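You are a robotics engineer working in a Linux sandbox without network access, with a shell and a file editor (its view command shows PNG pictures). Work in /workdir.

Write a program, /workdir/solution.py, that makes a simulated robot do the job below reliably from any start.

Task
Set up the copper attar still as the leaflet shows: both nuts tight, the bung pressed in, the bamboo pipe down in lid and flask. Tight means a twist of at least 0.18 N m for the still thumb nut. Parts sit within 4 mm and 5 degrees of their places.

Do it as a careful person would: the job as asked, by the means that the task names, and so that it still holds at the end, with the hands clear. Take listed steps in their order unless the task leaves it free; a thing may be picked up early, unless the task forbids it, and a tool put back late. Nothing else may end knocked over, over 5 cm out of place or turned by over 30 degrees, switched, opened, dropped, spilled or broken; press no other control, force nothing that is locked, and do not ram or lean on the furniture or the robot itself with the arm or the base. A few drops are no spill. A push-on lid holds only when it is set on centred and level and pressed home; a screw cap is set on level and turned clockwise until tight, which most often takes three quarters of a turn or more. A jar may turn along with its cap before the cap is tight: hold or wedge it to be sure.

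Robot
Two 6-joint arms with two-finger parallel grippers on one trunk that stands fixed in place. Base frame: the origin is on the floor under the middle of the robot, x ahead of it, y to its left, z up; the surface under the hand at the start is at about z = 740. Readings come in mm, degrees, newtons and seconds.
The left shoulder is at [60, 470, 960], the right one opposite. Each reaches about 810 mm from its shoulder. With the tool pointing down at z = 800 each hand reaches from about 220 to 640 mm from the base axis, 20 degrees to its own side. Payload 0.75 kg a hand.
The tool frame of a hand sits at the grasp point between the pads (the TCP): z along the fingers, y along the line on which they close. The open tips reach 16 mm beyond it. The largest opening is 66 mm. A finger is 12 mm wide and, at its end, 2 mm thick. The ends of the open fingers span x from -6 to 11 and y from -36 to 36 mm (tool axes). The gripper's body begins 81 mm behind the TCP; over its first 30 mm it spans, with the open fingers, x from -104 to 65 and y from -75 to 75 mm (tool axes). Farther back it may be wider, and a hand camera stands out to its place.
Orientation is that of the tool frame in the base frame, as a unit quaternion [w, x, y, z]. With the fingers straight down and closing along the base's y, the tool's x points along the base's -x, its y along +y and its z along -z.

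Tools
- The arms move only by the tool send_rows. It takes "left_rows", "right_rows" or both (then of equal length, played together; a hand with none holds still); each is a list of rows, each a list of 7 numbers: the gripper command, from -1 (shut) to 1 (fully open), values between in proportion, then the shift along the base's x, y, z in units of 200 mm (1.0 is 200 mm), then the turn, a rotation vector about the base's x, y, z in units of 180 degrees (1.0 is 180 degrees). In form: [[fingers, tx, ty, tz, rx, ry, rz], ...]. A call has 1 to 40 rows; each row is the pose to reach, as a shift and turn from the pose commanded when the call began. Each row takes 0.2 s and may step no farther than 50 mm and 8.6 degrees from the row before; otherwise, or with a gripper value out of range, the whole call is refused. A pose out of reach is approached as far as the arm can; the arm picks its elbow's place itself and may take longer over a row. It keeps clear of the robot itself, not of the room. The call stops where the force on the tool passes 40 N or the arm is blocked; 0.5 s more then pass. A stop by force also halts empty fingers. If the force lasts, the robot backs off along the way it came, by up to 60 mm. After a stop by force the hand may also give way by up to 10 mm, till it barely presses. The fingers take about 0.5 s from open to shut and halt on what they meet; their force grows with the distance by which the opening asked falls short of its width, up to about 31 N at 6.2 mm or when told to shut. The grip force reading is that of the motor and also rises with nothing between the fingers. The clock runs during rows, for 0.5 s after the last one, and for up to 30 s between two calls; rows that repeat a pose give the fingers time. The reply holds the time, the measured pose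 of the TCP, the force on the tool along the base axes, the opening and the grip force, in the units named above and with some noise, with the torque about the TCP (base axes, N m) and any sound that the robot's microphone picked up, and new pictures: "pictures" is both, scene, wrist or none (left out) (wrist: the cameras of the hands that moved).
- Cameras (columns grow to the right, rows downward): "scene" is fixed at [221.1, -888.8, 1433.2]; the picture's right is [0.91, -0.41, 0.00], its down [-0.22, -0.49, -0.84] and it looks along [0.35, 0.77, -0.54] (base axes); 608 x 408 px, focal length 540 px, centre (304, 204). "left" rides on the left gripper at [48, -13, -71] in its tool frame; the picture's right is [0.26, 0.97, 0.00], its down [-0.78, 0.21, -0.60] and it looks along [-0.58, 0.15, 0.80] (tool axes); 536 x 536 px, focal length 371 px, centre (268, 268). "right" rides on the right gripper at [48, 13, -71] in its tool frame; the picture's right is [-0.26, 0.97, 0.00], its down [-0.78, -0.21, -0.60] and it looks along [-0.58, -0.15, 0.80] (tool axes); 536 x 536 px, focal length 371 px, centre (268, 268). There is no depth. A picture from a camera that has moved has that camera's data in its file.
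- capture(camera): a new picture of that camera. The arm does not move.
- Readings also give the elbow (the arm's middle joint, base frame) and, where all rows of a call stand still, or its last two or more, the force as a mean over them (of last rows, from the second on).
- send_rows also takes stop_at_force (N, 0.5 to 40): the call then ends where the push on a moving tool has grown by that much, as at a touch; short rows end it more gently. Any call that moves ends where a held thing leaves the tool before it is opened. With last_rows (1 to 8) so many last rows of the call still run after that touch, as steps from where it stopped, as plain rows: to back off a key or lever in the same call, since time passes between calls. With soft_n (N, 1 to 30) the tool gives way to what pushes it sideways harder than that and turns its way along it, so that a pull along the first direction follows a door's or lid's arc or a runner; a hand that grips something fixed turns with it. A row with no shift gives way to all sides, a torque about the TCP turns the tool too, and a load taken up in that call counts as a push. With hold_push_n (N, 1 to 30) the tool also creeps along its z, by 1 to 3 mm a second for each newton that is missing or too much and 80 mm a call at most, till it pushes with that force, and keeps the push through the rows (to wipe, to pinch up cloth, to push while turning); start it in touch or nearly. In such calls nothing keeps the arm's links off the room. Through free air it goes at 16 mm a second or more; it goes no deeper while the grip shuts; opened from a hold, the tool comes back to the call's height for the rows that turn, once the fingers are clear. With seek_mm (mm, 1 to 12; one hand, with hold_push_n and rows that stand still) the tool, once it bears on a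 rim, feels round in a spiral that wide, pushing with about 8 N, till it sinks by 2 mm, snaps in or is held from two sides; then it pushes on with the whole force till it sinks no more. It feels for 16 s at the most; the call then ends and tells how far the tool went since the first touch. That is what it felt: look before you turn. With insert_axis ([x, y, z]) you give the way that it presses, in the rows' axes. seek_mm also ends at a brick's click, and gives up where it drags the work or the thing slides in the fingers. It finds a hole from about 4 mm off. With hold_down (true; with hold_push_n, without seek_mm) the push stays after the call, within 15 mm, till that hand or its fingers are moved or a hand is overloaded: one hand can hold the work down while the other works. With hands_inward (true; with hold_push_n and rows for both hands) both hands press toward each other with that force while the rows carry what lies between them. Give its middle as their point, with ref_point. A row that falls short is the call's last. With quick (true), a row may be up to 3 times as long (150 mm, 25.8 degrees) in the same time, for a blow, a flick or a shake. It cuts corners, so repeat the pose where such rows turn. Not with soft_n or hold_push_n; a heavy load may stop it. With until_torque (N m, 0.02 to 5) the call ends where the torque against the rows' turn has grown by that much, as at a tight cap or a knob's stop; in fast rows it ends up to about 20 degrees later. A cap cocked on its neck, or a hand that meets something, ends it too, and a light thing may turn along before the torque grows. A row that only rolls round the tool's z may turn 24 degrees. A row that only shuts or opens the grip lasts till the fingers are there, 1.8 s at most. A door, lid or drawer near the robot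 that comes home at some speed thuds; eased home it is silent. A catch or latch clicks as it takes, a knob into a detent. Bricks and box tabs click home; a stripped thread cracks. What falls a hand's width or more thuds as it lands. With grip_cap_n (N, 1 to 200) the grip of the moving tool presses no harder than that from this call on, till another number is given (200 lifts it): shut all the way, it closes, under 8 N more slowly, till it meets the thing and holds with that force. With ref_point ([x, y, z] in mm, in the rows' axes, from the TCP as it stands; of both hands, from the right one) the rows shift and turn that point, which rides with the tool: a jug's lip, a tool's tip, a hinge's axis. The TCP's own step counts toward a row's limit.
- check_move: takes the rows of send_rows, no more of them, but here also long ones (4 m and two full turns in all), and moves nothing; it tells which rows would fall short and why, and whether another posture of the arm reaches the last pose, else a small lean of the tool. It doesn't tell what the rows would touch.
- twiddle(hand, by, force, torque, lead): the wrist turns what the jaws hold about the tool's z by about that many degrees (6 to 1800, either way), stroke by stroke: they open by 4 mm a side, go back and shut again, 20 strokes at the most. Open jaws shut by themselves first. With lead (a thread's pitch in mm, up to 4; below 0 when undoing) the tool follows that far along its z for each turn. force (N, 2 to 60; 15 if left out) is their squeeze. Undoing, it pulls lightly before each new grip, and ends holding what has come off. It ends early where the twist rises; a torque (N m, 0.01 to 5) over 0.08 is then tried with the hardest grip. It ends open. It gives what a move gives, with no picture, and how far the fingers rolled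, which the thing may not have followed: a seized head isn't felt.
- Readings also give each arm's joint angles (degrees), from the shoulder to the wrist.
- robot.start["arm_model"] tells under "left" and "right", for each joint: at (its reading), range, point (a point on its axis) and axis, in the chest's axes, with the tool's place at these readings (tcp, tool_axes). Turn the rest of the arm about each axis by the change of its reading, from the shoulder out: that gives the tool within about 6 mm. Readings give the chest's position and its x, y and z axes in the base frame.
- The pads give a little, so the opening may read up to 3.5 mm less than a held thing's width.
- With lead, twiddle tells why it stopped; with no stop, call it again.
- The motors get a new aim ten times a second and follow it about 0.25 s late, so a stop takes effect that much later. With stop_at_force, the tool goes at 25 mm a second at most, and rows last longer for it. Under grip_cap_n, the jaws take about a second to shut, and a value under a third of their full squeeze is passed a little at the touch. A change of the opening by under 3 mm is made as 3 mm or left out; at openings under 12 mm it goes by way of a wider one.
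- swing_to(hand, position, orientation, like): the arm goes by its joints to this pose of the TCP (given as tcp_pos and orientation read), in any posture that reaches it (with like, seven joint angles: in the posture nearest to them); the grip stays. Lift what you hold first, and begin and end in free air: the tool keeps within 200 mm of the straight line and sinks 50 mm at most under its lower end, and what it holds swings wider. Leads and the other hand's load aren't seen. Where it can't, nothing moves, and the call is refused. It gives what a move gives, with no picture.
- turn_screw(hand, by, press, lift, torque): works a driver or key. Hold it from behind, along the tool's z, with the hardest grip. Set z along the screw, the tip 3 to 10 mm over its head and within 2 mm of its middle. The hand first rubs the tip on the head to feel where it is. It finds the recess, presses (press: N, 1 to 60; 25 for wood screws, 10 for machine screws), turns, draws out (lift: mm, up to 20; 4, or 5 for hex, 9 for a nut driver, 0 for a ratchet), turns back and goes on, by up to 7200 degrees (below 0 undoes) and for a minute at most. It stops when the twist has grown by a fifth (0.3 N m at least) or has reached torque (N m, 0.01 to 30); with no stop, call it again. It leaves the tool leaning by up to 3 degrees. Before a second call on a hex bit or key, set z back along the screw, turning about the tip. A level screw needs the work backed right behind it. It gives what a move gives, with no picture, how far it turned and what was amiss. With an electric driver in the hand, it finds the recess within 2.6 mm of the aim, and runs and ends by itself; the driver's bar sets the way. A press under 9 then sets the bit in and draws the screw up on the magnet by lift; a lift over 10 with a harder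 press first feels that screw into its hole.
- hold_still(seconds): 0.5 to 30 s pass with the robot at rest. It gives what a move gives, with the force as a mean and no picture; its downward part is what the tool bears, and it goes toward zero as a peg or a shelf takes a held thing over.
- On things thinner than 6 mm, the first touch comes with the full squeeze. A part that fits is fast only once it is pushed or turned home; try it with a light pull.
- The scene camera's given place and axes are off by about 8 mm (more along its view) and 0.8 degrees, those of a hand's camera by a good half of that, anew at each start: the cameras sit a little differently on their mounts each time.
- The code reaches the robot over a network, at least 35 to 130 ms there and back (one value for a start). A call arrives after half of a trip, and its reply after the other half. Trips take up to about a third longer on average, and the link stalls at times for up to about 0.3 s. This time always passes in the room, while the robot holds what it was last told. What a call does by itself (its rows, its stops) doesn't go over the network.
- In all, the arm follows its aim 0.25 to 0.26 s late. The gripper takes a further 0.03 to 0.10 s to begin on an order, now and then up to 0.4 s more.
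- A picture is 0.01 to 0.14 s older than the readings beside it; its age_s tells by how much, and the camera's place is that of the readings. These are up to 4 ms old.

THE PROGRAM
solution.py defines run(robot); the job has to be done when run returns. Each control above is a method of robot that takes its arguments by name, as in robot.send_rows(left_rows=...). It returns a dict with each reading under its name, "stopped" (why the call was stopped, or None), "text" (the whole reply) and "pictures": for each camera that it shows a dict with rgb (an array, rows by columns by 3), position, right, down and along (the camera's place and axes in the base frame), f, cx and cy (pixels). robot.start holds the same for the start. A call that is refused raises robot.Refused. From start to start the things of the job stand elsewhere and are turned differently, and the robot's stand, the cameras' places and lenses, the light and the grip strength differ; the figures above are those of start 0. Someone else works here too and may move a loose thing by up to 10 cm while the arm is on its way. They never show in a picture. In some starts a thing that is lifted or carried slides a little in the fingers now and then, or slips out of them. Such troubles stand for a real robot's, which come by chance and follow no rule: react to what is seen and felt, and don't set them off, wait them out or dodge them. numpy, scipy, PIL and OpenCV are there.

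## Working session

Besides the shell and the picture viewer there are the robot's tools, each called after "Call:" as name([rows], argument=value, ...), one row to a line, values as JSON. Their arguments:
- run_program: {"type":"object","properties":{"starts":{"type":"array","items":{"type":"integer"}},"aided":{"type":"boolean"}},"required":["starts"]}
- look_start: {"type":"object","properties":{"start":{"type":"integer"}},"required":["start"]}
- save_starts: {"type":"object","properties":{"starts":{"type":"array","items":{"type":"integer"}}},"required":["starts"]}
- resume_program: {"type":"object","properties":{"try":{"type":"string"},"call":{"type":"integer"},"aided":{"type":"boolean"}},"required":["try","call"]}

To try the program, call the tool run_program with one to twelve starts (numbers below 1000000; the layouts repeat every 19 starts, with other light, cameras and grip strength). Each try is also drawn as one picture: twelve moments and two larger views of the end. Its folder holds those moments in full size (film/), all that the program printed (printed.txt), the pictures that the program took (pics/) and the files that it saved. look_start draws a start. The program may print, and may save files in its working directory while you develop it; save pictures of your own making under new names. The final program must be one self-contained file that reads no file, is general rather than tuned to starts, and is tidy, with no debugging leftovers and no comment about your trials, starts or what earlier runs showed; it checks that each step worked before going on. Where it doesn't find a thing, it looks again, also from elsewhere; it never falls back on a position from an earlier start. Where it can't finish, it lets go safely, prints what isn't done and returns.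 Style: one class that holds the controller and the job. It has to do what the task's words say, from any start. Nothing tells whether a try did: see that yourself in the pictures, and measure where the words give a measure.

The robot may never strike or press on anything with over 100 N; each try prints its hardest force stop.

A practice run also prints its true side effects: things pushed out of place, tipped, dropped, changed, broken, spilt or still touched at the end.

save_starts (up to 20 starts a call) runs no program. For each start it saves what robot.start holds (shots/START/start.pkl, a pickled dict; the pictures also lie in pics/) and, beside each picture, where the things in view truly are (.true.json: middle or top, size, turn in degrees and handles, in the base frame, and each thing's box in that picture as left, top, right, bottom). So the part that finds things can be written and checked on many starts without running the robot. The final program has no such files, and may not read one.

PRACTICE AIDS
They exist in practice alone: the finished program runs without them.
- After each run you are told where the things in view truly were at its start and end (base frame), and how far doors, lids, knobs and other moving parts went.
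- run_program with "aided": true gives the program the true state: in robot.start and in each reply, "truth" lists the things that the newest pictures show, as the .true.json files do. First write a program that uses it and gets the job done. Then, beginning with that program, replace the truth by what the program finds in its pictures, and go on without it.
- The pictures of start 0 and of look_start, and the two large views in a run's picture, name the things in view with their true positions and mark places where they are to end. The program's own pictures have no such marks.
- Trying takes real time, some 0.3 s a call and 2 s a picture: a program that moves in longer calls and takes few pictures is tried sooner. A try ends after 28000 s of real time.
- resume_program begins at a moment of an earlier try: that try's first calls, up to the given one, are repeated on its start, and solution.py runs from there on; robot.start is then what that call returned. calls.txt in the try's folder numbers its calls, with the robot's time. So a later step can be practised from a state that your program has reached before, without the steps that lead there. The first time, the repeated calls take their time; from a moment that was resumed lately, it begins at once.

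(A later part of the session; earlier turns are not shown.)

```bash
cd /workdir; cat src/f_class_move.py src/i_class_job.py src/z_run.py
```

```text
class StillBuilder:
    """Moves the arms, keeps track of the parts and puts the still together."""

    def __init__(self, robot):
        self.robot = robot
        self.reply = robot.start
        self.arms = [
            Record(name=name, side=side, body=body_points(side), error=np.zeros(18), foot=SAME, tip=SAME,
                   nominal=None, mount=None, lens=None, window=None, grey=None,
                   command=None, aim=None, slack=np.zeros(6), trim=np.zeros(6), drag=3.0, in_step=False,
                   parked=True, opening=66.0, held=None, in_hand=None, plan=None)
            for name, side in (("left", 1), ("right", -1))]
        self.things = {}
        self.ground = None
        self.built = ["stove"]
        self.searches = 0
        self.threads = {name: Record(turns=0.0, torques=[], excess=0.0) for name in NUTS}

    # ------------------------------------------------------------ moving

    def other(self, arm):
        return self.arms[arm is self.arms[0]]

    def reading(self, arm, what):
        return np.array(self.reply[f"{arm.name}_{what}"])

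    def read_pose(self, arm):
        pose = shift(*self.reading(arm, "tcp_pos"))
        pose[:3, :3] = Rotation.from_quat(self.reading(arm, "orientation")[[1, 2, 3, 0]]).as_matrix()
        return pose

    def joints(self, arm):
        return joint_angles(arm.side, self.read_pose(arm))

    def tool(self, arm, joints=None):
        """Where the tool truly is at these joint readings (by default: now)."""
        joints = self.joints(arm) if joints is None else joints
        return arm.foot @ tool_pose(arm.side, joints + arm.error[:6]) @ arm.tip

    @staticmethod
    def solve(arm, poses):
        """The joint readings at which the tool truly has these poses, as far as the joints allow."""
        low, high = JOINT_LOW - 2, JOINT_HIGH + 2
        joints = joint_angles(arm.side, inverse(arm.foot) @ poses @ inverse(arm.tip), low[2] + arm.error[2])
        return np.clip(joints - arm.error[:6], low, high)

    def swing(self, arm, joints):
        """An absolute move through free air, after which the commanded pose is known."""
        pose = tool_pose(arm.side, joints)
        orientation = Rotation.from_matrix(pose[:3, :3]).as_quat()[[3, 0, 1, 2]]
        self.reply = self.robot.swing_to(hand=arm.name, position=pose[:3, 3].tolist(),
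                                         orientation=orientation.tolist())
        arm.command, arm.aim, arm.in_step = pose, self.joints(arm), True
        arm.trim = np.zeros(6)

    def lose_step(self, arm):
        """Goes on from where the arm has come to rest, after a call that has ended by itself."""
        arm.aim, arm.trim, arm.in_step = self.joints(arm), np.zeros(6), False
        arm.command, arm.slack = tool_pose(arm.side, arm.aim - servo_lag(arm.aim)[0]), np.zeros(6)

    def send(self, arm, commands, **options):
        """Plays commanded poses as rows."""
        poses = [arm.command]
        for command in commands:
            poses += self.between(poses[-1], command, 40)
        for first in range(1, len(poses), 20):
            batch = poses[first:first + 20]
            steps = [difference(pose, arm.command) / np.repeat([200, 180], 3) for pose in batch]
            rows = [[float(np.clip(arm.opening / 33 - 1, -1, 1)), *step.tolist()] for step in steps]
            self.reply = self.robot.send_rows(**{f"{arm.name}_rows": rows}, **options)
            arm.command = batch[-1]
            if arm.held:
                self.things[arm.held].pose = self.tool(arm) @ arm.in_hand
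            if self.reply["stopped"] or "out of reach" in self.reply["text"]:
                reason = self.reply["stopped"] or "out of reach"
                self.lose_step(arm)
                arm.held = None if "left the tool" in reason else arm.held
                raise RuntimeError(f"the {arm.name} arm stopped: {reason}")

    def follow(self, arm, path, rest=1, **options):
        """Goes through joint readings, a row for each, allowing for sag and friction."""
        commands = []
        for joints in path:
            arm.slack = np.clip(arm.slack + (joints - arm.aim) / 0.6, -1, 1)
            arm.aim = joints
            sag, friction = servo_lag(joints)
            commands.append(tool_pose(arm.side, joints - sag + friction * arm.slack + arm.trim))
        self.send(arm, commands + commands[-1:] * rest, **options)

    @staticmethod
    def between(start, goal, pace):
        """Poses on the straight way to the goal, at most pace mm or a fifth as many degrees apart."""
        way = difference(goal, start)
        count = int(max(length(way[:3]), 5 * length(way[3:])) / pace) + 1
        return [about(start[:3, 3], motion(way * (k + 1) / count)) @ start for k in range(count)]

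    def glide(self, arm, goal, pace=8, **options):
        """Moves the tool along a straight line."""
        poses = np.array(self.between(self.tool(arm, arm.aim), goal, pace))
        self.follow(arm, self.solve(arm, poses), **options)

    def rise(self, arm, by, pace=6):
        self.glide(arm, shift(z=by) @ self.tool(arm, arm.aim), pace)

    def steer(self, arm, goal, keys):
        """Trims the joints towards a pose; tells whether that still takes no more than free air would.

        The large joints move in jerks, so the wrist does the fine work.
        """
        joints = self.joints(arm)
        error, screws = self.solve(arm, goal) - joints, joint_screws(arm.side, joints + arm.error[:6])
        sideways = [(screws[:, :3] + np.cross(screws[:, 3:], key))[:, :2] for key in apply(goal, keys)]
        effect = np.hstack([*sideways, 20 * screws[:, 3:]]).T
        reaches = [length((apply(pose, -HAND * UP) - shoulder(arm.side))[:2]) for pose in (goal, self.tool(arm))]
        change = error * np.repeat([abs(error[0]) > 0.2, np.ptp(reaches) > 2.5, 0], [1, 2, 3])
        change[3:] = np.linalg.lstsq(effect[:, 3:], effect @ (error - change), rcond=None)[0]
        arm.slack = np.where(change * arm.slack < -0.05, 0.2 * np.sign(change), arm.slack)
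        trim = arm.trim + np.repeat([0.7, 0.5], 3) * change
        free = (abs(trim) < MOST_TRIM).all()
        DEBUG and not free and print(" SAT", np.round(trim, 1), end="")
        arm.trim = trim if free else arm.trim / 2
        return free

    def lower(self, arm, goal, end, keys, within=np.inf, under=2.5, past=-np.inf):
        """Lowers the tool to a height over a pose, or till it is borne; tells the height that it reached.

        On the way it steers its key points to within this distance of their plumb lines. Where it
        overshoots by more than under, it comes back up, unless it is past the given height.
        """
        def offsets(joints=None):
            return apply(self.tool(arm, joints), keys) - apply(goal, keys)

        aimed, height, behind = offsets(arm.aim)[:, Z].mean(), offsets()[:, Z].mean(), 0.0
        for count in range(22):
            if -under < height - end < 0.8 and length(offsets()[:, :2]).max() < within + 0.05 * count:
                break
            if count and np.isfinite(within) and not self.steer(arm, shift(z=height) @ goal, keys):
                within = np.inf
            step = np.clip(min(height - end, max(0.6 * (height - end), 1.5)), -5, 3 if behind else 16 if count else 6)
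            step *= not -under < step < 0.8
            aimed -= step
            self.glide(arm, shift(z=aimed) @ goal, 4)
            before, height = height, offsets()[:, Z].mean()
            behind = behind + step - (before - height) if before - height < 0.6 * step and step > 0 else 0.0
            push = self.reading(arm, "wrist_force")[Z] - arm.drag
            DEBUG and print(" %.1f/%.1f%s" % (height, length(offsets()[:, :2]).max(), "!%d" % push if push > 1.5 else ""), end="")
            if height < past or behind > 12 or push > (2.5 if behind > 3 else 10):
                break
            if step > 5 and not behind and not arm.held:
                arm.drag += 0.3 * push
            if count > 2 and length(offsets()[:, :2].mean(axis=0)) > 15:
                raise RuntimeError(f"the {arm.name} hand is held off its way")
        DEBUG and print(" |", end="")
        return height

    def feel_for_hole(self, arm):
        """Lets the robot move the held part round on the rim that bears it, till it sinks in."""
        with contextlib.suppress(RuntimeError):
            self.send(arm, [arm.command] * 5, hold_push_n=3, seek_mm=5, insert_axis=[0, 0, -1])
        self.lose_step(arm)

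    def press(self, arm, force):
        """Bears straight down, ever harder, and eases off again; tells whether something snapped in.

        Each joint is told to go as far ahead as its spring needs for a plumb force.
        """
        screws = joint_screws(arm.side, self.joints(arm) + arm.error[:6])
        sinking = -(screws[:, :3] + np.cross(screws[:, 3:], apply(self.tool(arm), FINGERTIPS).mean(axis=0)))[:, Z]
        ahead = np.degrees(sinking) / JOINT_STIFFNESS
        arm.aim, arm.slack = self.joints(arm), np.clip(sinking, -1, 1)
        snapped = False
        for newtons in np.linspace(5, force, 9):
            arm.trim = newtons * ahead
            self.follow(arm, [arm.aim], rest=3)
            DEBUG and print("   press %.0f" % newtons, np.round(self.tool(arm)[:3, 3] - self.tool(arm, arm.aim)[:3, 3], 1), self.reading(arm, "mean force"), self.reading(arm, "finger_gap"))
            if snapped or length(self.reading(arm, "wrist_force")) > 35:
                break
            snapped = "snap" in self.reply.get("heard", "")
        for share in (0.7, 0.5, 0.0):
            arm.trim = share * arm.trim
            self.follow(arm, [arm.aim])
        return snapped

    def set_fingers(self, arm, opening):
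        arm.opening = opening
        self.send(arm, [arm.command] * 3)

    def limbs(self, arm):
        """The arm as things, which block views and ways."""
        tool, gap = self.tool(arm), self.reading(arm, "finger_gap")
        return [Record(shape=FOREARM_SHAPE, pose=joint_frames(arm.side, self.joints(arm))[3]),
                Record(shape=HAND_SHAPE, pose=tool),
                *(Record(shape=FINGER_SHAPE, pose=tool @ turn(Z, angle) @ shift(y=gap / 2)) for angle in (0, 180))]

    def free_room(self, *left_out, beside=None):
        """Height maps of the table, without some things and with a wide berth round an arm."""
        things = [thing for name, thing in self.things.items() if name not in left_out]
        if beside and not beside.parked:
            things += [Record(shape=limb.shape, pose=shift(x, y) @ limb.pose)
                       for limb in self.limbs(beside)[:2] for x in (-20, 20) for y in (-20, 20)]
        return height_maps(things)

    def hand_clearance(self, arm, maps, poses, joints):
        """How clear the hand, its load and the forearm stay at each pose."""
        points = [arm.body, finger_points(self.reading(arm, "finger_gap") if arm.held else 66)]
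        if arm.held:
            points.append(apply(arm.in_hand, self.things[arm.held].shape.points[::4]))
        return clearance(maps, np.hstack([carried(poses, np.vstack(points)), forearm_points(poses, joints)]))

    def raised(self, arm, joints, height):
        """The posture with the tool lifted to a height, and drawn in where the arm is too short."""
        pose = self.tool(arm, joints)
        pose[Z, 3] = max(pose[Z, 3], height)
        inward = -turn(Z, joints[0])[:3, X]
        while self.solve(arm, pose)[2] < min(JOINT_LOW[2], joints[2] - 0.1):
            pose = shift(*inward * 3) @ pose
        return self.solve(arm, pose)

    def route(self, arm, goal, height, pace):
        """Joint readings, a row apart, that lead up to a height, across and down to the goal."""
        stops = np.array([arm.aim, self.raised(arm, arm.aim, height), self.raised(arm, goal, height), goal])
        path = []
        for start, end in zip(stops, stops[1:]):
            way = difference(self.tool(arm, end), self.tool(arm, start))
            extent = max(length(way[:3]), 5 * length(way[3:]), 4 * abs(end - start).max())
            even = np.linspace(0, 1, 2 + int(1.3 * extent / pace))[1:, None]
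            path += list(start + (end - start) * (even - 0.05 * np.sin(2 * np.pi * even)))

    def travel(self, arm, goal, alone=True):
        """Takes the hand to a pose by the lowest route that keeps clear of things."""
        if alone and not self.other(arm).held:
            self.park(self.other(arm))
        arm.parked = False
        if not arm.in_step:
            self.rise(arm, 50)
            self.swing(arm, arm.aim)
        maps, routes = self.free_room(arm.held, beside=self.other(arm)), []
        joints = self.solve(arm, goal)
        hanging = self.tool(arm)[Z, 3] - self.things[arm.held].pose[Z, 3] if arm.held else 0
        lowest = CRUISING + hanging if length((goal - self.tool(arm))[:2, 3]) > 60 else TABLE
        for height in np.arange(lowest, TABLE + 420, 40):
            path = np.vstack([arm.aim, self.route(arm, joints, height, 12)])
            kept = self.hand_clearance(arm, maps, np.array([self.tool(arm, q) for q in path]), path)
            steps = np.arange(len(kept))
            wanted = np.minimum(np.minimum(kept[0] + steps, kept[-1] + steps[::-1]) - 2, MARGINS[-1])
            routes.append((np.maximum(wanted - kept, 0).sum(), height))
            if routes[-1][0] == 0:
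                break
        arm.trim = np.zeros(6)
        self.follow(arm, self.route(arm, joints, min(routes)[1], 24 if arm.held else 38))

    def park(self, arm):
        if not arm.parked:
            self.travel(arm, reach_pose(arm.side, *PARKED), alone=False)
            arm.parked = True

    # ------------------------------------------------------------ the job

    def get_ready(self, name, again):
        """Finds the parts, and fetches the nuts from behind the stove while a hand can still get there."""
        if not again or "stove" not in self.things:
            self.take_stock()
        for nut in NUTS:
            behind = (self.things[nut].pose - self.seat_pose("pot"))[:2, 3] if nut in self.things else (0, 0)
            if behind[X] > 0 and length(behind) < 180:
                self.locate(nut)
                self.move_aside(nut, self.plan(nut, aside=True))

    def move_aside(self, name, plan):
        self.pick(name, plan)
        self.measure(plan.arm, [])
        self.set_down(plan.arm, plan.spot)

    def uncover(self, name):
        """Takes away any loose nut that lies on a part or leans against it."""
        def cloud(of):
            return apply(self.things[of].pose, shape_of(of).points[::2])

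        for nut in NUTS:
            if nut in self.things and nut not in (name, *self.built) and cdist(cloud(nut), cloud(name)).min() < 3:
                self.locate(nut)
                if cdist(cloud(nut), cloud(name)).min() < 3:
                    self.move_aside(nut, self.plan(nut, aside=True))

    def install(self, name, again):
        """Takes a part from wherever it is to its seat, by way of the other hand if need be."""
        if again or name not in self.things or name in NUTS:
            self.locate(name)
        if not self.sits(name, SEATS[name].proud):
            self.uncover(name)
            plan = self.plan(name)
            for _ in range(3):
                if plan.spot is not None:
                    self.move_aside(name, plan)
                    plan = self.plan(name)
            self.pick(name, plan)
            self.put_in(name, plan)
            self.let_go(plan.arm, plan.hold.opening)
            if not self.inspect(name, SEATS[name].proud):
                raise RuntimeError(f"the {name} hasn't stayed in its seat")
        self.built.append(name)

    def clamp(self, name, again):
        """Runs the handier nut almost down, so that the lid stays level, and then tightens both."""
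        if again:
            self.centre("pot", ATTEMPTS)
        near, far = sorted(NUTS, key=lambda nut: self.things[nut].pose[X, 3])
        for nut, turns in ((near, EASY_TURNS), (far, MOST_TURNS), (near, MOST_TURNS)):
            while self.threads[nut].turns < turns and not self.is_tight(nut):
                self.screw(nut, turns)
        self.see_pot()
        for nut in NUTS:
            if not (self.is_tight(nut) and self.sits(nut, 1, 6)):
                self.threads[nut].turns, self.threads[nut].excess = FEWEST_TURNS, 0.0
                raise RuntimeError(f"the {nut} isn't down and tight on the {name}")

    def centre(self, name, again):
        """Sets the closed pot straight by its spout, if turning the nuts has shifted it."""
        for leeway in 0.4 * np.arange(4) + again:
            pot, spout = self.see_pot() - np.array([FIRE_X, 0])
            DEBUG and print("  pot", np.round(pot, 1), np.round(spout, 1))
            if self.sits(name, 1, 9) and max(length(pot), length(spout)) < 3.2 + leeway / 3 and spout[X] < leeway - 0.5:
                return
            pose, seated = self.things[name].pose, self.seat_pose(name) @ shift(-0.8, 0, 1)
            seated = seated @ turn(Z, 180 * round(heading(inverse(seated) @ pose) / 180))
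            self.nudge("lid", seated @ inverse(pose), 4, apply(inverse(SEATS["lid"].at), LUGS))
            self.things[name].pose = seated
        raise RuntimeError(f"the {name} doesn't sit straight in the stove")

    def press_home(self, name, again):
        """Presses on the bung's head with the fingertips till it snaps in."""
        if again:
            self.locate(name)
        plan = self.plan(name, change=SAME)
        arm = plan.arm
        self.approach(name, plan)
        arm.opening = 24
        on_top = self.things[name].pose @ shift(z=10.5) @ plan.grasp
        self.lower(arm, on_top, 4, FINGERTIPS, 1)
        self.lower(arm, on_top, -6, FINGERTIPS)
        snapped = self.press(arm, PRESS_FORCE)
        self.rise(arm, 50)
        self.set_fingers(arm, 66)
        if not (self.inspect(name, -1) and (snapped or again)):
            raise RuntimeError(f"the {name} may not be right in")

    def line_up(self, name, again):
        """Shifts tub and flask within their play, till the bung is as far from the spout as the pipe needs."""
        for leeway in 0.15 * np.arange(6) + again:
            spout, tub, flask = self.see_receiver()
            DEBUG and print("  span", np.round(spout, 1), np.round(tub, 1), np.round(flask, 1))
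            way = np.array([np.clip(spout[X] + SPAN, TUB_X - 2, TUB_X + 2.6), 0]) - flask
            if abs(way[X]) < 1 + leeway and length(flask - (TUB_X, 0)) < 3.6:
                return
            if (flask + way - tub)[X] > 2.2 or abs(tub[Y]) > 1.8:
                self.nudge("tub", self.along_stove((TUB_X + 1.8, 0) - tub), 0)
            else:
                self.nudge(name, self.along_stove(way + 0.7 * unit(way)), 4)
        raise RuntimeError(f"the {name} doesn't line up with the spout")

    def free_hands(self):
        """Leaves what is held in its seat or on the table, and draws the hands back."""
        for arm in self.arms:
            name = arm.held
            if name and self.reading(arm, "finger_gap") > arm.plan.hold.width - 6 and name not in self.built \
                    and not self.near_seat(name):
                maps = self.free_room(name)
                spots = sorted(self.free_spots(name, maps),
                               key=lambda spot: abs(length((spot[:3, 3] - shoulder(arm.side))[:2]) - 400))
                for arm.in_hand, spot in itertools.product((arm.in_hand, inverse(arm.plan.grasp)), spots + [arm.plan.source]):
                    with contextlib.suppress(RuntimeError):
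                        if arm.held:
                            self.set_down(arm, spot)
            if arm.held or not arm.parked and arm.opening < 66:
                self.let_go(arm)

    def persist(self, step, name):
        """Does a step, and begins it afresh where it goes wrong; tells whether it got done."""
        for again in range(ATTEMPTS):
            try:
                step(name, again)
                return True
            except (RuntimeError, self.robot.Refused) as trouble:
                print(f"Setback: {trouble}.")
                with contextlib.suppress(RuntimeError, self.robot.Refused):
                    self.free_hands()
        return False

    def run(self):
        after = {NUTS[-1]: [(self.clamp, "lid"), (self.centre, "pot")],
                 "bung": [(self.press_home, "bung"), (self.line_up, "flask")]}
        steps = [(self.get_ready, "parts")]
        for name in SEATS:
            steps += [(self.install, name), *after.get(name, ())]
        while steps and self.persist(*steps[0]):
            del steps[0]
        for arm in self.arms * 2:
            with contextlib.suppress(RuntimeError, self.robot.Refused):
                self.park(arm)
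        undone = ", ".join(f"{step.__name__.replace('_', ' ')} {name}" for step, name in steps)
        print(f"Not done: {undone}." if steps else "The still is set up.")


def run(robot):
    StillBuilder(robot).run()
```

```bash
cd /workdir; cat src/g_class_see.py
```

```text
    # ------------------------------------------------------------ seeing

    def photograph(self, arm):
        picture = self.robot.capture(camera=arm.name)["pictures"][arm.name]
        if arm.mount is None:
            arm.mount = arm.nominal = inverse(self.read_pose(arm)) @ camera_pose(picture)
        joints = joint_angles(arm.side, camera_pose(picture) @ inverse(arm.nominal))
        view = Record(arm=arm, joints=joints, gap=self.reading(arm, "finger_gap"), rgb=picture["rgb"],
                      lens=np.array([picture["f"], picture["cx"] - 0.5, picture["cy"] - 0.5]),
                      blinds=self.limbs(self.other(arm)), distances={})
        if arm.grey is not None:
            self.develop(view)
        return view

    @staticmethod
    def develop(view):
        """Adds what the searches work on; the colour flags are 0 where the fingers hide the scene."""
        view.image = cv2.GaussianBlur(16 * np.sqrt(view.rgb.astype(np.float32)), (0, 0), 0.7)
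        view.flags = colour_flags(view.rgb, view.arm.grey) * ~finger_mask(view.arm.mount, view)

    def camera(self, view):
        return self.tool(view.arm, view.joints) @ view.arm.mount

    def calibrate_camera(self, arm):
        """Finds how the camera sits on the hand, from the fingers against the wall."""
        fits = []
        for place in FACING_WALL:
            self.travel(arm, reach_pose(arm.side, *place))
            views = []
            for opening in (20, 43, 66):
                self.set_fingers(arm, opening)
                views.append(self.photograph(arm))
            fits.append(fit_mount(views, arm.mount))
            if fits[-1][1] > 0.85:
                break
        arm.mount = max(fits, key=lambda fit: fit[1])[0]
        arm.lens, arm.window = views[-1].lens, np.uint8(~finger_mask(arm.mount, views[-1]))

    def survey(self, arm, aside=0):
        """Pictures of the arm's half of the table, from many sides."""
        views = []
        for swing, *place in SURVEY:
            pose = reach_pose(arm.side, swing + aside, *place)[None]
            if self.hand_clearance(arm, self.free_room(), pose, self.solve(arm, pose))[0] == MARGINS[-1]:
                arm.opening = 66
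                self.travel(arm, pose[0])
                views.append(self.photograph(arm))
        return views

    def edges_in(self, view, name, border=-4):
        """The points of a thing's outline that a picture should show, a few pixels apart."""
        thing, camera = self.things[name], self.camera(view)
        eye, turned_by = camera[:3, 3], thing.pose[:3, :3].T
        points, tangents, outward, colours, rim = outline(thing.shape, apply(inverse(thing.pose), eye))
        points = apply(thing.pose, points)
        local = apply(inverse(camera), points)
        pixels, scale = project(view.lens, local), view.lens[0] / np.maximum(local[:, Z], 1)
        use = (local[:, Z] > 20) & (abs(pixels - view.lens[1:]) < view.lens[1:] + border).all(axis=1)
        use = np.flatnonzero(use & (np.arange(len(use)) * 0.618 % 1 < scale * EDGE_STEP / 2.5))
        if border < 0 and len(use):
            use = use[sample(view.flags, pixels[use, None])[:, 0] > 0]
        for other in (*self.things.values(), *view.blinds):
            to_eye = eye - points[use]
            use = use[first_hit(other, points[use], unit(to_eye)) > length(to_eye)]
        normals = edge_normals(view.lens, local[use], tangents[use] @ turned_by @ camera[:3, :3])
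        inward = -(normals * local[use, :2]).sum(axis=1) / local[use, Z]
        slopes = np.c_[normals, inward] @ camera[:3, :3].T * scale[use, None]
        sign = np.where((slopes * (outward[use] @ turned_by)).sum(axis=1) < 0, -1, 1)[:, None]
        return Record(points=points[use], pixels=pixels[use], normals=normals * sign, slopes=slopes * sign,
                      colours=colours[use], rim=rim[use], scale=scale[use], count=len(use))

    def match(self, view, name, reach):
        """How far the picture's edges lie from a thing's outline, and the weight of each finding."""
        seen = self.edges_in(view, name, reach if reach > 10 else -4)
        if seen.count < 8:
            return seen, np.zeros(seen.count), np.zeros(seen.count)
        if reach > 10:
            moved, score = best_shift(view.flags, seen, reach)
            return seen, seen.normals @ moved, np.full(seen.count, max(score - 0.2, 0) / seen.count)
        offsets, found = find_edges(view.image, seen.pixels, seen.normals, reach, 5, view.flags, seen.colours)
        return seen, offsets, found * np.where(seen.rim, 1, 0.5) / (2 + 0.5 * seen.scale ** 2)

    def agreement(self, views, *names):
        """The share of the things' outlines that the pictures show where they should be."""
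        agreeing, total = 0, 5
        for view, name in itertools.product(views, names):
            seen, offsets, weights = self.match(view, name, 4)
            worth = np.where(seen.rim, 1, 0.3)
            agreeing += worth[(weights > 0) & (abs(offsets) < 0.8 + 0.5 * seen.scale)].sum()
            total += worth.sum()
        return agreeing / total

    def group(self, names, spread, frame=None):
        """Things that a fit moves as one, by about this spread along and round the frame's axes."""
        first = self.things[names[0]]
        if frame is None:
            frame = shift(*apply(first.pose, first.shape.middle))
            spread = spread * (1, 1, 1, 1, 1, first.shape.period > 0 or lean(first.pose) > 15)
        return Record(names=names, spread=np.array(spread, float), frame=frame)

    def fit(self, views, groups, reaches, calibrate=False):
        """Moves groups of things, and if asked the arms' errors, till outlines lie on the pictures' edges."""
        spread = np.concatenate([ARM_ERROR_SPREAD * calibrate] * 2 + [group.spread for group in groups])
        state = np.zeros(len(spread))
        state[:36] = np.concatenate([arm.error / ARM_ERROR_SPREAD for arm in self.arms])
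        for reach in reaches:
            rows = []
            for view, (k, group) in itertools.product(views, enumerate(groups)):
                arm, first = view.arm, 18 * (view.arm.side < 0)
                screws = np.vstack([joint_screws(arm.side, view.joints + arm.error[:6]),
                                    frame_screws(shift(*shoulder(arm.side))),
                                    frame_screws(self.tool(arm, view.joints))])
                for name in group.names:
                    seen, offsets, weights = self.match(view, name, reach)
                    pull = np.c_[seen.slopes, np.cross(seen.points, seen.slopes)]
                    slopes = np.zeros((seen.count, len(spread)))
                    slopes[:, first:first + 18] = -pull @ screws.T
                    slopes[:, 36 + 6 * k:42 + 6 * k] = pull @ frame_screws(group.frame).T
                    rows.append((slopes * spread, offsets, weights))
            step = robust_step(*map(np.concatenate, zip(*rows)), state, max(0.6, reach / 5))
            state += step
            step *= spread
            for arm, change in zip(self.arms, step[:36].reshape(2, 18)):
                arm.error = arm.error + change
                arm.foot, arm.tip = about(shoulder(arm.side), motion(arm.error[6:12])), motion(arm.error[12:])
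            for group, change in zip(groups, step[36:].reshape(-1, 6)):
                moved = group.frame @ motion(change) @ inverse(group.frame)
                group.frame = moved @ group.frame
                for name in group.names:
                    self.things[name].pose = moved @ self.things[name].pose

    def strays(self, view, name, poses, limit):
        """For each of many poses, how far a thing's outline strays from the picture's edges."""
        seen = self.edges_in(view, name)
        if seen.count < 8:
            return 0
        use = np.arange(0, seen.count, 1 + seen.count // 160)
        own = apply(inverse(self.things[name].pose), seen.points[use])
        pixels = project(view.lens, carried(inverse(self.camera(view)) @ poses, own))
        column, row = np.clip(pixels + 0.5, 0, len(view.rgb) - 1).astype(int).transpose(2, 0, 1)
        facing = np.round(np.arctan2(*seen.normals[use].T[::-1]) * 8 / np.pi).astype(int) % 8
        apart = np.zeros(row.shape)
        for colours in set(seen.colours[use]):
            if colours not in view.distances:
                view.distances[colours] = edge_distances(view, colours)
            those = seen.colours[use] == colours
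            apart[:, those] = view.distances[colours][facing[those], row[:, those], column[:, those]]
        costs = np.where(sample(view.flags, pixels) > 0, np.minimum(apart / (1.5 + limit * seen.scale[use]), 1), 0.7)
        return costs @ np.where(seen.rim[use], 1, 0.5)

    def hunt(self, views, group):
        """Searches widely round a group's pose, in ever narrower rounds of random trials."""
        chance, kept = np.random.default_rng(0), np.zeros((30, 6))
        starts = {name: self.things[name].pose for name in group.names}
        for width in 0.65 ** np.arange(8):
            trials = np.vstack([kept, np.repeat(kept, 80, axis=0) + chance.normal(size=(2400, 6)) * width])
            moves = np.tile(SAME, (len(trials), 1, 1))
            moves[:, :3, 3] = trials[:, :3] * group.spread[:3]
            moves[:, :3, :3] = Rotation.from_rotvec(trials[:, 3:] * group.spread[3:], degrees=True).as_matrix()
            moves = group.frame @ moves @ inverse(group.frame)
            costs = length(trials) + sum(self.strays(view, name, moves @ starts[name], 6 * width)
                                         for view in views for name in starts)
            kept = trials[np.argsort(costs)[:30]]
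            for name, start in starts.items():
                self.things[name].pose = moves[costs.argmin()] @ start

    def refit(self, views, names, spread, frame=None):
        """Fits things that have probably stayed put, but may have moved as one; tells how well they then show."""
        def place(poses):
            for name, pose in zip(names, poses):
                self.things[name].pose = pose

        starts, results = [self.things[name].pose for name in names], []
        for freedom in (0.1, 1, 3):
            place(starts)
            if freedom >= 1:
                self.hunt(views, self.group(names, spread * freedom, frame))
            self.fit(views, [self.group(names, spread * 0.15, frame)], (4, 3, 3))
            results.append((self.agreement(views, *names) - 0.03 * min(freedom, 2),
                            [self.things[name].pose for name in names]))
            score, poses = max(results, key=lambda result: result[0])
            if freedom >= 1 and score > SURE - 0.1:
                break
        DEBUG and print("  " + names[0], [round(float(r[0]), 2) for r in results], end="")
        place(poses)
        return score

    def suppose(self, name, pose):
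        self.things[name] = Record(shape=shape_of(name), pose=pose)

    def likely_poses(self, views, name, attitudes, count):
        """Where on the table the pictures' colours fit a thing's ground plan, in any of the attitudes."""
        shape, layers = shape_of(name), {}
        cameras = [inverse(self.camera(view)) for view in views]
        yaws = turn(Z, np.arange(0, shape.period or 1, 5))
        poses = [yaw @ attitude for attitude in attitudes for yaw in yaws]
        best, which = np.zeros(VOTE_CELLS, np.float32), np.zeros(VOTE_CELLS, int)
        for k, pose in enumerate(poses):
            score = np.zeros(VOTE_CELLS, np.float32)
            marks = plan_marks(shape, pose)
            for colour, height, inside, outside in marks:
                if (colour, height) not in layers:
                    layers[colour, height] = colour_layer(views, cameras, colour, TABLE + height)
                for (i, j), add in ((inside, np.add), (outside, np.subtract)):
                    add(score, layers[colour, height][i:i + VOTE_CELLS[0], j:j + VOTE_CELLS[1]], out=score)
            score /= len(marks)
            which[score > best] = k
            best = np.maximum(best, score)
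        peaks = np.argwhere((best == cv2.dilate(best, np.ones((9, 9), np.uint8))) & (best > 0.06))
        peaks = sorted(peaks, key=lambda peak: -best[tuple(peak)])[:count]
        return [shift(*VOTE_CORNER + VOTE_CELL * peak, TABLE) @ poses[which[tuple(peak)]] for peak in peaks]

    def find_landmark(self, views, name):
        """A rough place for a large thing, from pictures whose cameras may be degrees off."""
        guesses = []
        for view in views[::2]:
            guesses += [pose for pose in self.likely_poses([view], name, [SAME], 1)
                        if all(length(difference(pose, guess)) > 40 for guess in guesses)]

        def support(pose):
            self.suppose(name, pose)
            scores = (best_shift(view.flags, self.edges_in(view, name, 50), 50)[1] for view in views)
            return 0 if self.overlaps(name, 0.5) else sum(score ** 2 for score in scores)

        if guesses:
            self.suppose(name, max(guesses, key=support))

    def overlaps(self, name, share):
        """Whether a thing's middle is nearer to another's than this share of their sizes."""
        thing = self.things[name]
        return any(length((apply(other.pose, other.shape.middle) - apply(thing.pose, thing.shape.middle))[:2])
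                   < share * 2 * min(other.shape.radius, thing.shape.radius)
                   for other in self.things.values() if other is not thing)

    def calibrate_arms(self, views):
        """Finds the joints' true zeros, as those with which all pictures agree on the landmarks."""
        for arm in self.arms:
            own = [view for view in views if view.arm is arm]
            table = [(x, y, TABLE) for x in range(260, 640, 12) for y in range(-560, 561, 12)]
            greys = np.vstack([sample(view.rgb * ~finger_mask(arm.mount, view)[..., None],
                                      project(view.lens, apply(inverse(self.camera(view)), table))[None])[0]
                               for view in own])
            arm.grey = table_grey(greys[greys.min(axis=1) > 0])
            for view in own:
                self.develop(view)
        for name in LANDMARKS:
            self.find_landmark(views, name)
        self.fit(views, [self.group([name], SLIDING) for name in self.things], (60, 30, 14, 8, 5), calibrate=True)

    def is_twin(self, name):
        """Whether a nut has been taken for the other one."""
        knobs = [apply(self.things[nut].pose, KNOB) for nut in NUTS if nut in self.things]
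        return name in NUTS and len(knobs) == 2 and length(knobs[0] - knobs[1]) < 10

    def best_pose(self, views, name, guesses, spread, reaches, enough=1.0):
        """Fits a thing from each guess and keeps the best; tells how well that agrees with the pictures."""
        best, best_pose = 0.0, None
        for guess in guesses:
            self.suppose(name, guess)
            before, score = -1.0, 0.25
            while score > before + 0.05:
                self.fit(views, [self.group([name], spread)], reaches)
                before, score = score, self.agreement(views, name)
                if score > SURE:
                    break
            if self.is_twin(name):
                score = 0.0
            if best_pose is None or score > best:
                best, best_pose = score, self.things[name].pose
            if best > enough:
                break
        if best_pose is not None:
            self.suppose(name, best_pose)
        return best

    def find_attitude(self, views, name):
        """Tries a nut that may have tipped over every way up, where it lies."""
        thing = self.things[name]
        views = sorted(views, key=lambda view: -self.edges_in(view, name).count)[:4]
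        tips = [SAME, turn(Y, 180)] + [turn(Z, yaw) @ turn(Y, tilt) for tilt in (47, 95) for yaw in range(0, 360, 45)]
        for _ in range(2):
            knob = apply(self.things[name].pose, KNOB)
            guesses = [shift(*knob) @ tip @ shift(*-KNOB) for tip in tips]
            score = self.best_pose(views, name, guesses, TUMBLING, (12, 7, 5, 3))
            if length(apply(self.things[name].pose, KNOB) - knob) < 3:
                break
        if lean(self.things[name].pose) > 15:
            return score
        middle = apply(self.things[name].pose, thing.shape.middle)
        return self.best_pose(views, name, [shift(*middle - thing.shape.middle)], SLIDING + PERCHED, (4, 3))

    def find(self, views, name, fallen=False):
        """Searches the pictures for a thing anywhere on the table; tells whether it was found."""
        self.things.pop(name, None)
        heights, shape, results = self.free_room()[0], shape_of(name), [(0.0, SAME)]

        def places(attitudes, count):
            poses = self.likely_poses(views, name, attitudes, 30)
            clouds = (apply(pose, shape.points) for pose in poses)
            return [pose for pose, cloud in zip(poses, clouds)
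                    if (cloud[:, Z] < heights[map_cells(cloud)] - 2).mean() < 0.3][:count]

        def attempt(guesses, spread, reaches):
            for guess in guesses:
                if results[-1][0] <= SURE:
                    score = self.best_pose(views, name, [guess], spread, reaches)
                    if name in NUTS and score > 0.2:
                        score = self.find_attitude(views, name)
                    results.append((score, self.things[name].pose))

        flips = turn(Z, [0, 180] if shape.period == 360 else [0])
        standing = places([shift(z=z) for z in STANDS_AT.get(name, (0,))], 4 if name in NUTS else 8)
        attempt([pose @ flip for pose in standing for flip in flips], SLIDING + PERCHED * (name in NUTS), (8, 4))
        for height in (0, PLATE) if fallen and results[-1][0] <= SURE else ():
            attempt(places([shift(z=height) @ pose for pose in (SAME, *tipped_attitudes(shape))], 4), TUMBLING, (30, 12, 7, 4))
        score, pose = max(results, key=lambda result: result[0])
        self.suppose(name, pose)
        if score < SEEN:
            del self.things[name]
        return score >= SEEN

    def viewpoints(self, arm, name, taken, elevation, farther):
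        """Tool poses from which the arm can look at a thing, and how much each would show."""
        thing = self.things[name]
        middle = apply(thing.pose, thing.shape.middle)
        ahead = middle - shoulder(arm.side)
        facing = shift(*middle) @ turn(Z, np.degrees(np.arctan2(ahead[Y], ahead[X])))
        poses = np.array([facing @ turn(X, roll) @ turn(Y, -tilt) @ turn(Z, yaw) @ DOWN
                          @ shift(*-apply(arm.mount, np.multiply(sight, distance + farther + thing.shape.radius)))
                          for roll in (-20, 0, 20) for tilt in (-20, 0, 15, 30, 45)
                          for yaw in (-150, -100, -60, -30, 0, 30, 60, 100, 150)
                          for distance in (120, 170, 260) for sight in (UP, (0, -0.28, 0.96))])
        joints = self.solve(arm, poses)
        poses, joints = poses[joint_room(joints) > 0], joints[joint_room(joints) > 0]
        if not len(poses):
            return []
        eyes = (poses @ arm.mount)[:, :3, 3]
        points = apply(thing.pose, thing.shape.points[::1 + len(thing.shape.points) // 60])
        rays = unit(eyes[:, None] - points).reshape(-1, 3)
        shown = sample(arm.window, project(arm.lens, carried(inverse(poses @ arm.mount), points))).ravel() > 0
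        for other in (*self.things.values(), *self.limbs(self.other(arm))):
            if other is not thing:
                shown &= np.isinf(first_hit(other, np.tile(points, (len(eyes), 1)), rays))
        directions = unit(eyes - middle)
        worth = shown.reshape(len(eyes), len(points)).mean(axis=1) - length(eyes - middle) / 700
        worth -= abs(directions[:, Z] - np.sin(np.radians(elevation))) + abs(joints - arm.aim).max(axis=1) / 1000
        for view in taken:
            worth -= 0.5 * np.maximum(0, 1 - length(directions - unit(self.camera(view)[:3, 3] - middle)) / 0.9)
        maps = self.free_room(beside=self.other(arm) if self.other(arm).held else None)
        clear = self.hand_clearance(arm, maps, poses, joints) == MARGINS[-1]
        return [(value, arm, pose) for value, pose in zip(worth[clear], poses[clear])]

    def look_at(self, name, views, count=1, elevation=55, farther=0):
        """Adds close pictures of a thing's place, each from a new side."""
        for _ in range(count):
            choices = [choice for arm in self.arms if not arm.held
                       for choice in self.viewpoints(arm, name, views, elevation, farther)]
            if choices:
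                _, arm, pose = max(choices, key=lambda choice: choice[0] - 0.1 * choice[1].parked)
                arm.opening = 66
                self.travel(arm, pose)
                views = views + [self.photograph(arm)]
        return views

    def take_stock(self):
        """Calibrates cameras and arms, and finds everything on the table."""
        views = []
        for arm in self.arms:
            self.swing(arm, self.solve(arm, reach_pose(arm.side, *PARKED)))
        for arm in reversed(self.arms):
            self.calibrate_camera(arm)
            views += self.survey(arm)
        self.calibrate_arms(views)
        self.things = {}
        for name in [name for name in SHAPES if name != "nut"]:
            self.find(views, name)
        self.fit(views, [self.group([name], SLIDING) for name in self.things], (6, 4, 3), calibrate=True)
        for name in NUTS:
            self.find(views, name)
        missing = [name for name in ("stove", *SEATS) if name not in self.things]
        if missing:
            views += [view for arm in self.arms for view in self.survey(arm, 14)]
            for name in missing:
                self.find(views, name, fallen=name in SEATS)
        if "stove" not in self.things:
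            raise RuntimeError("the stove isn't to be seen")
        self.ground = ground_between([thing for name, thing in self.things.items() if name != "leaflet"])

    def look_closely(self, name):
        """Checks a thing's pose from two sides; tells whether it is there."""
        views = self.look_at(name, [], 2, 40)
        if name in NUTS and not self.near_seat(name):
            return self.find_attitude(views, name) > SEEN + 0.1
        return self.refit(views, [name], IN_SEAT) > SEEN + 0.1

    def locate(self, name):
        """Finds a part again: where it was last, then round about, then on the whole table."""
        if name in self.things:
            if self.look_closely(name):
                return
            if self.find(self.look_at(name, [], 3, 70, 150), name, fallen=True) and self.look_closely(name):
                return
        self.searches += 1
        views = [view for arm in self.arms for view in self.survey(arm, 17 * self.searches % 29 - 10)]
        if not (self.find(views, name, fallen=True) and self.look_closely(name)):
            self.things.pop(name, None)
            raise RuntimeError(f"the {name} isn't to be seen")
```

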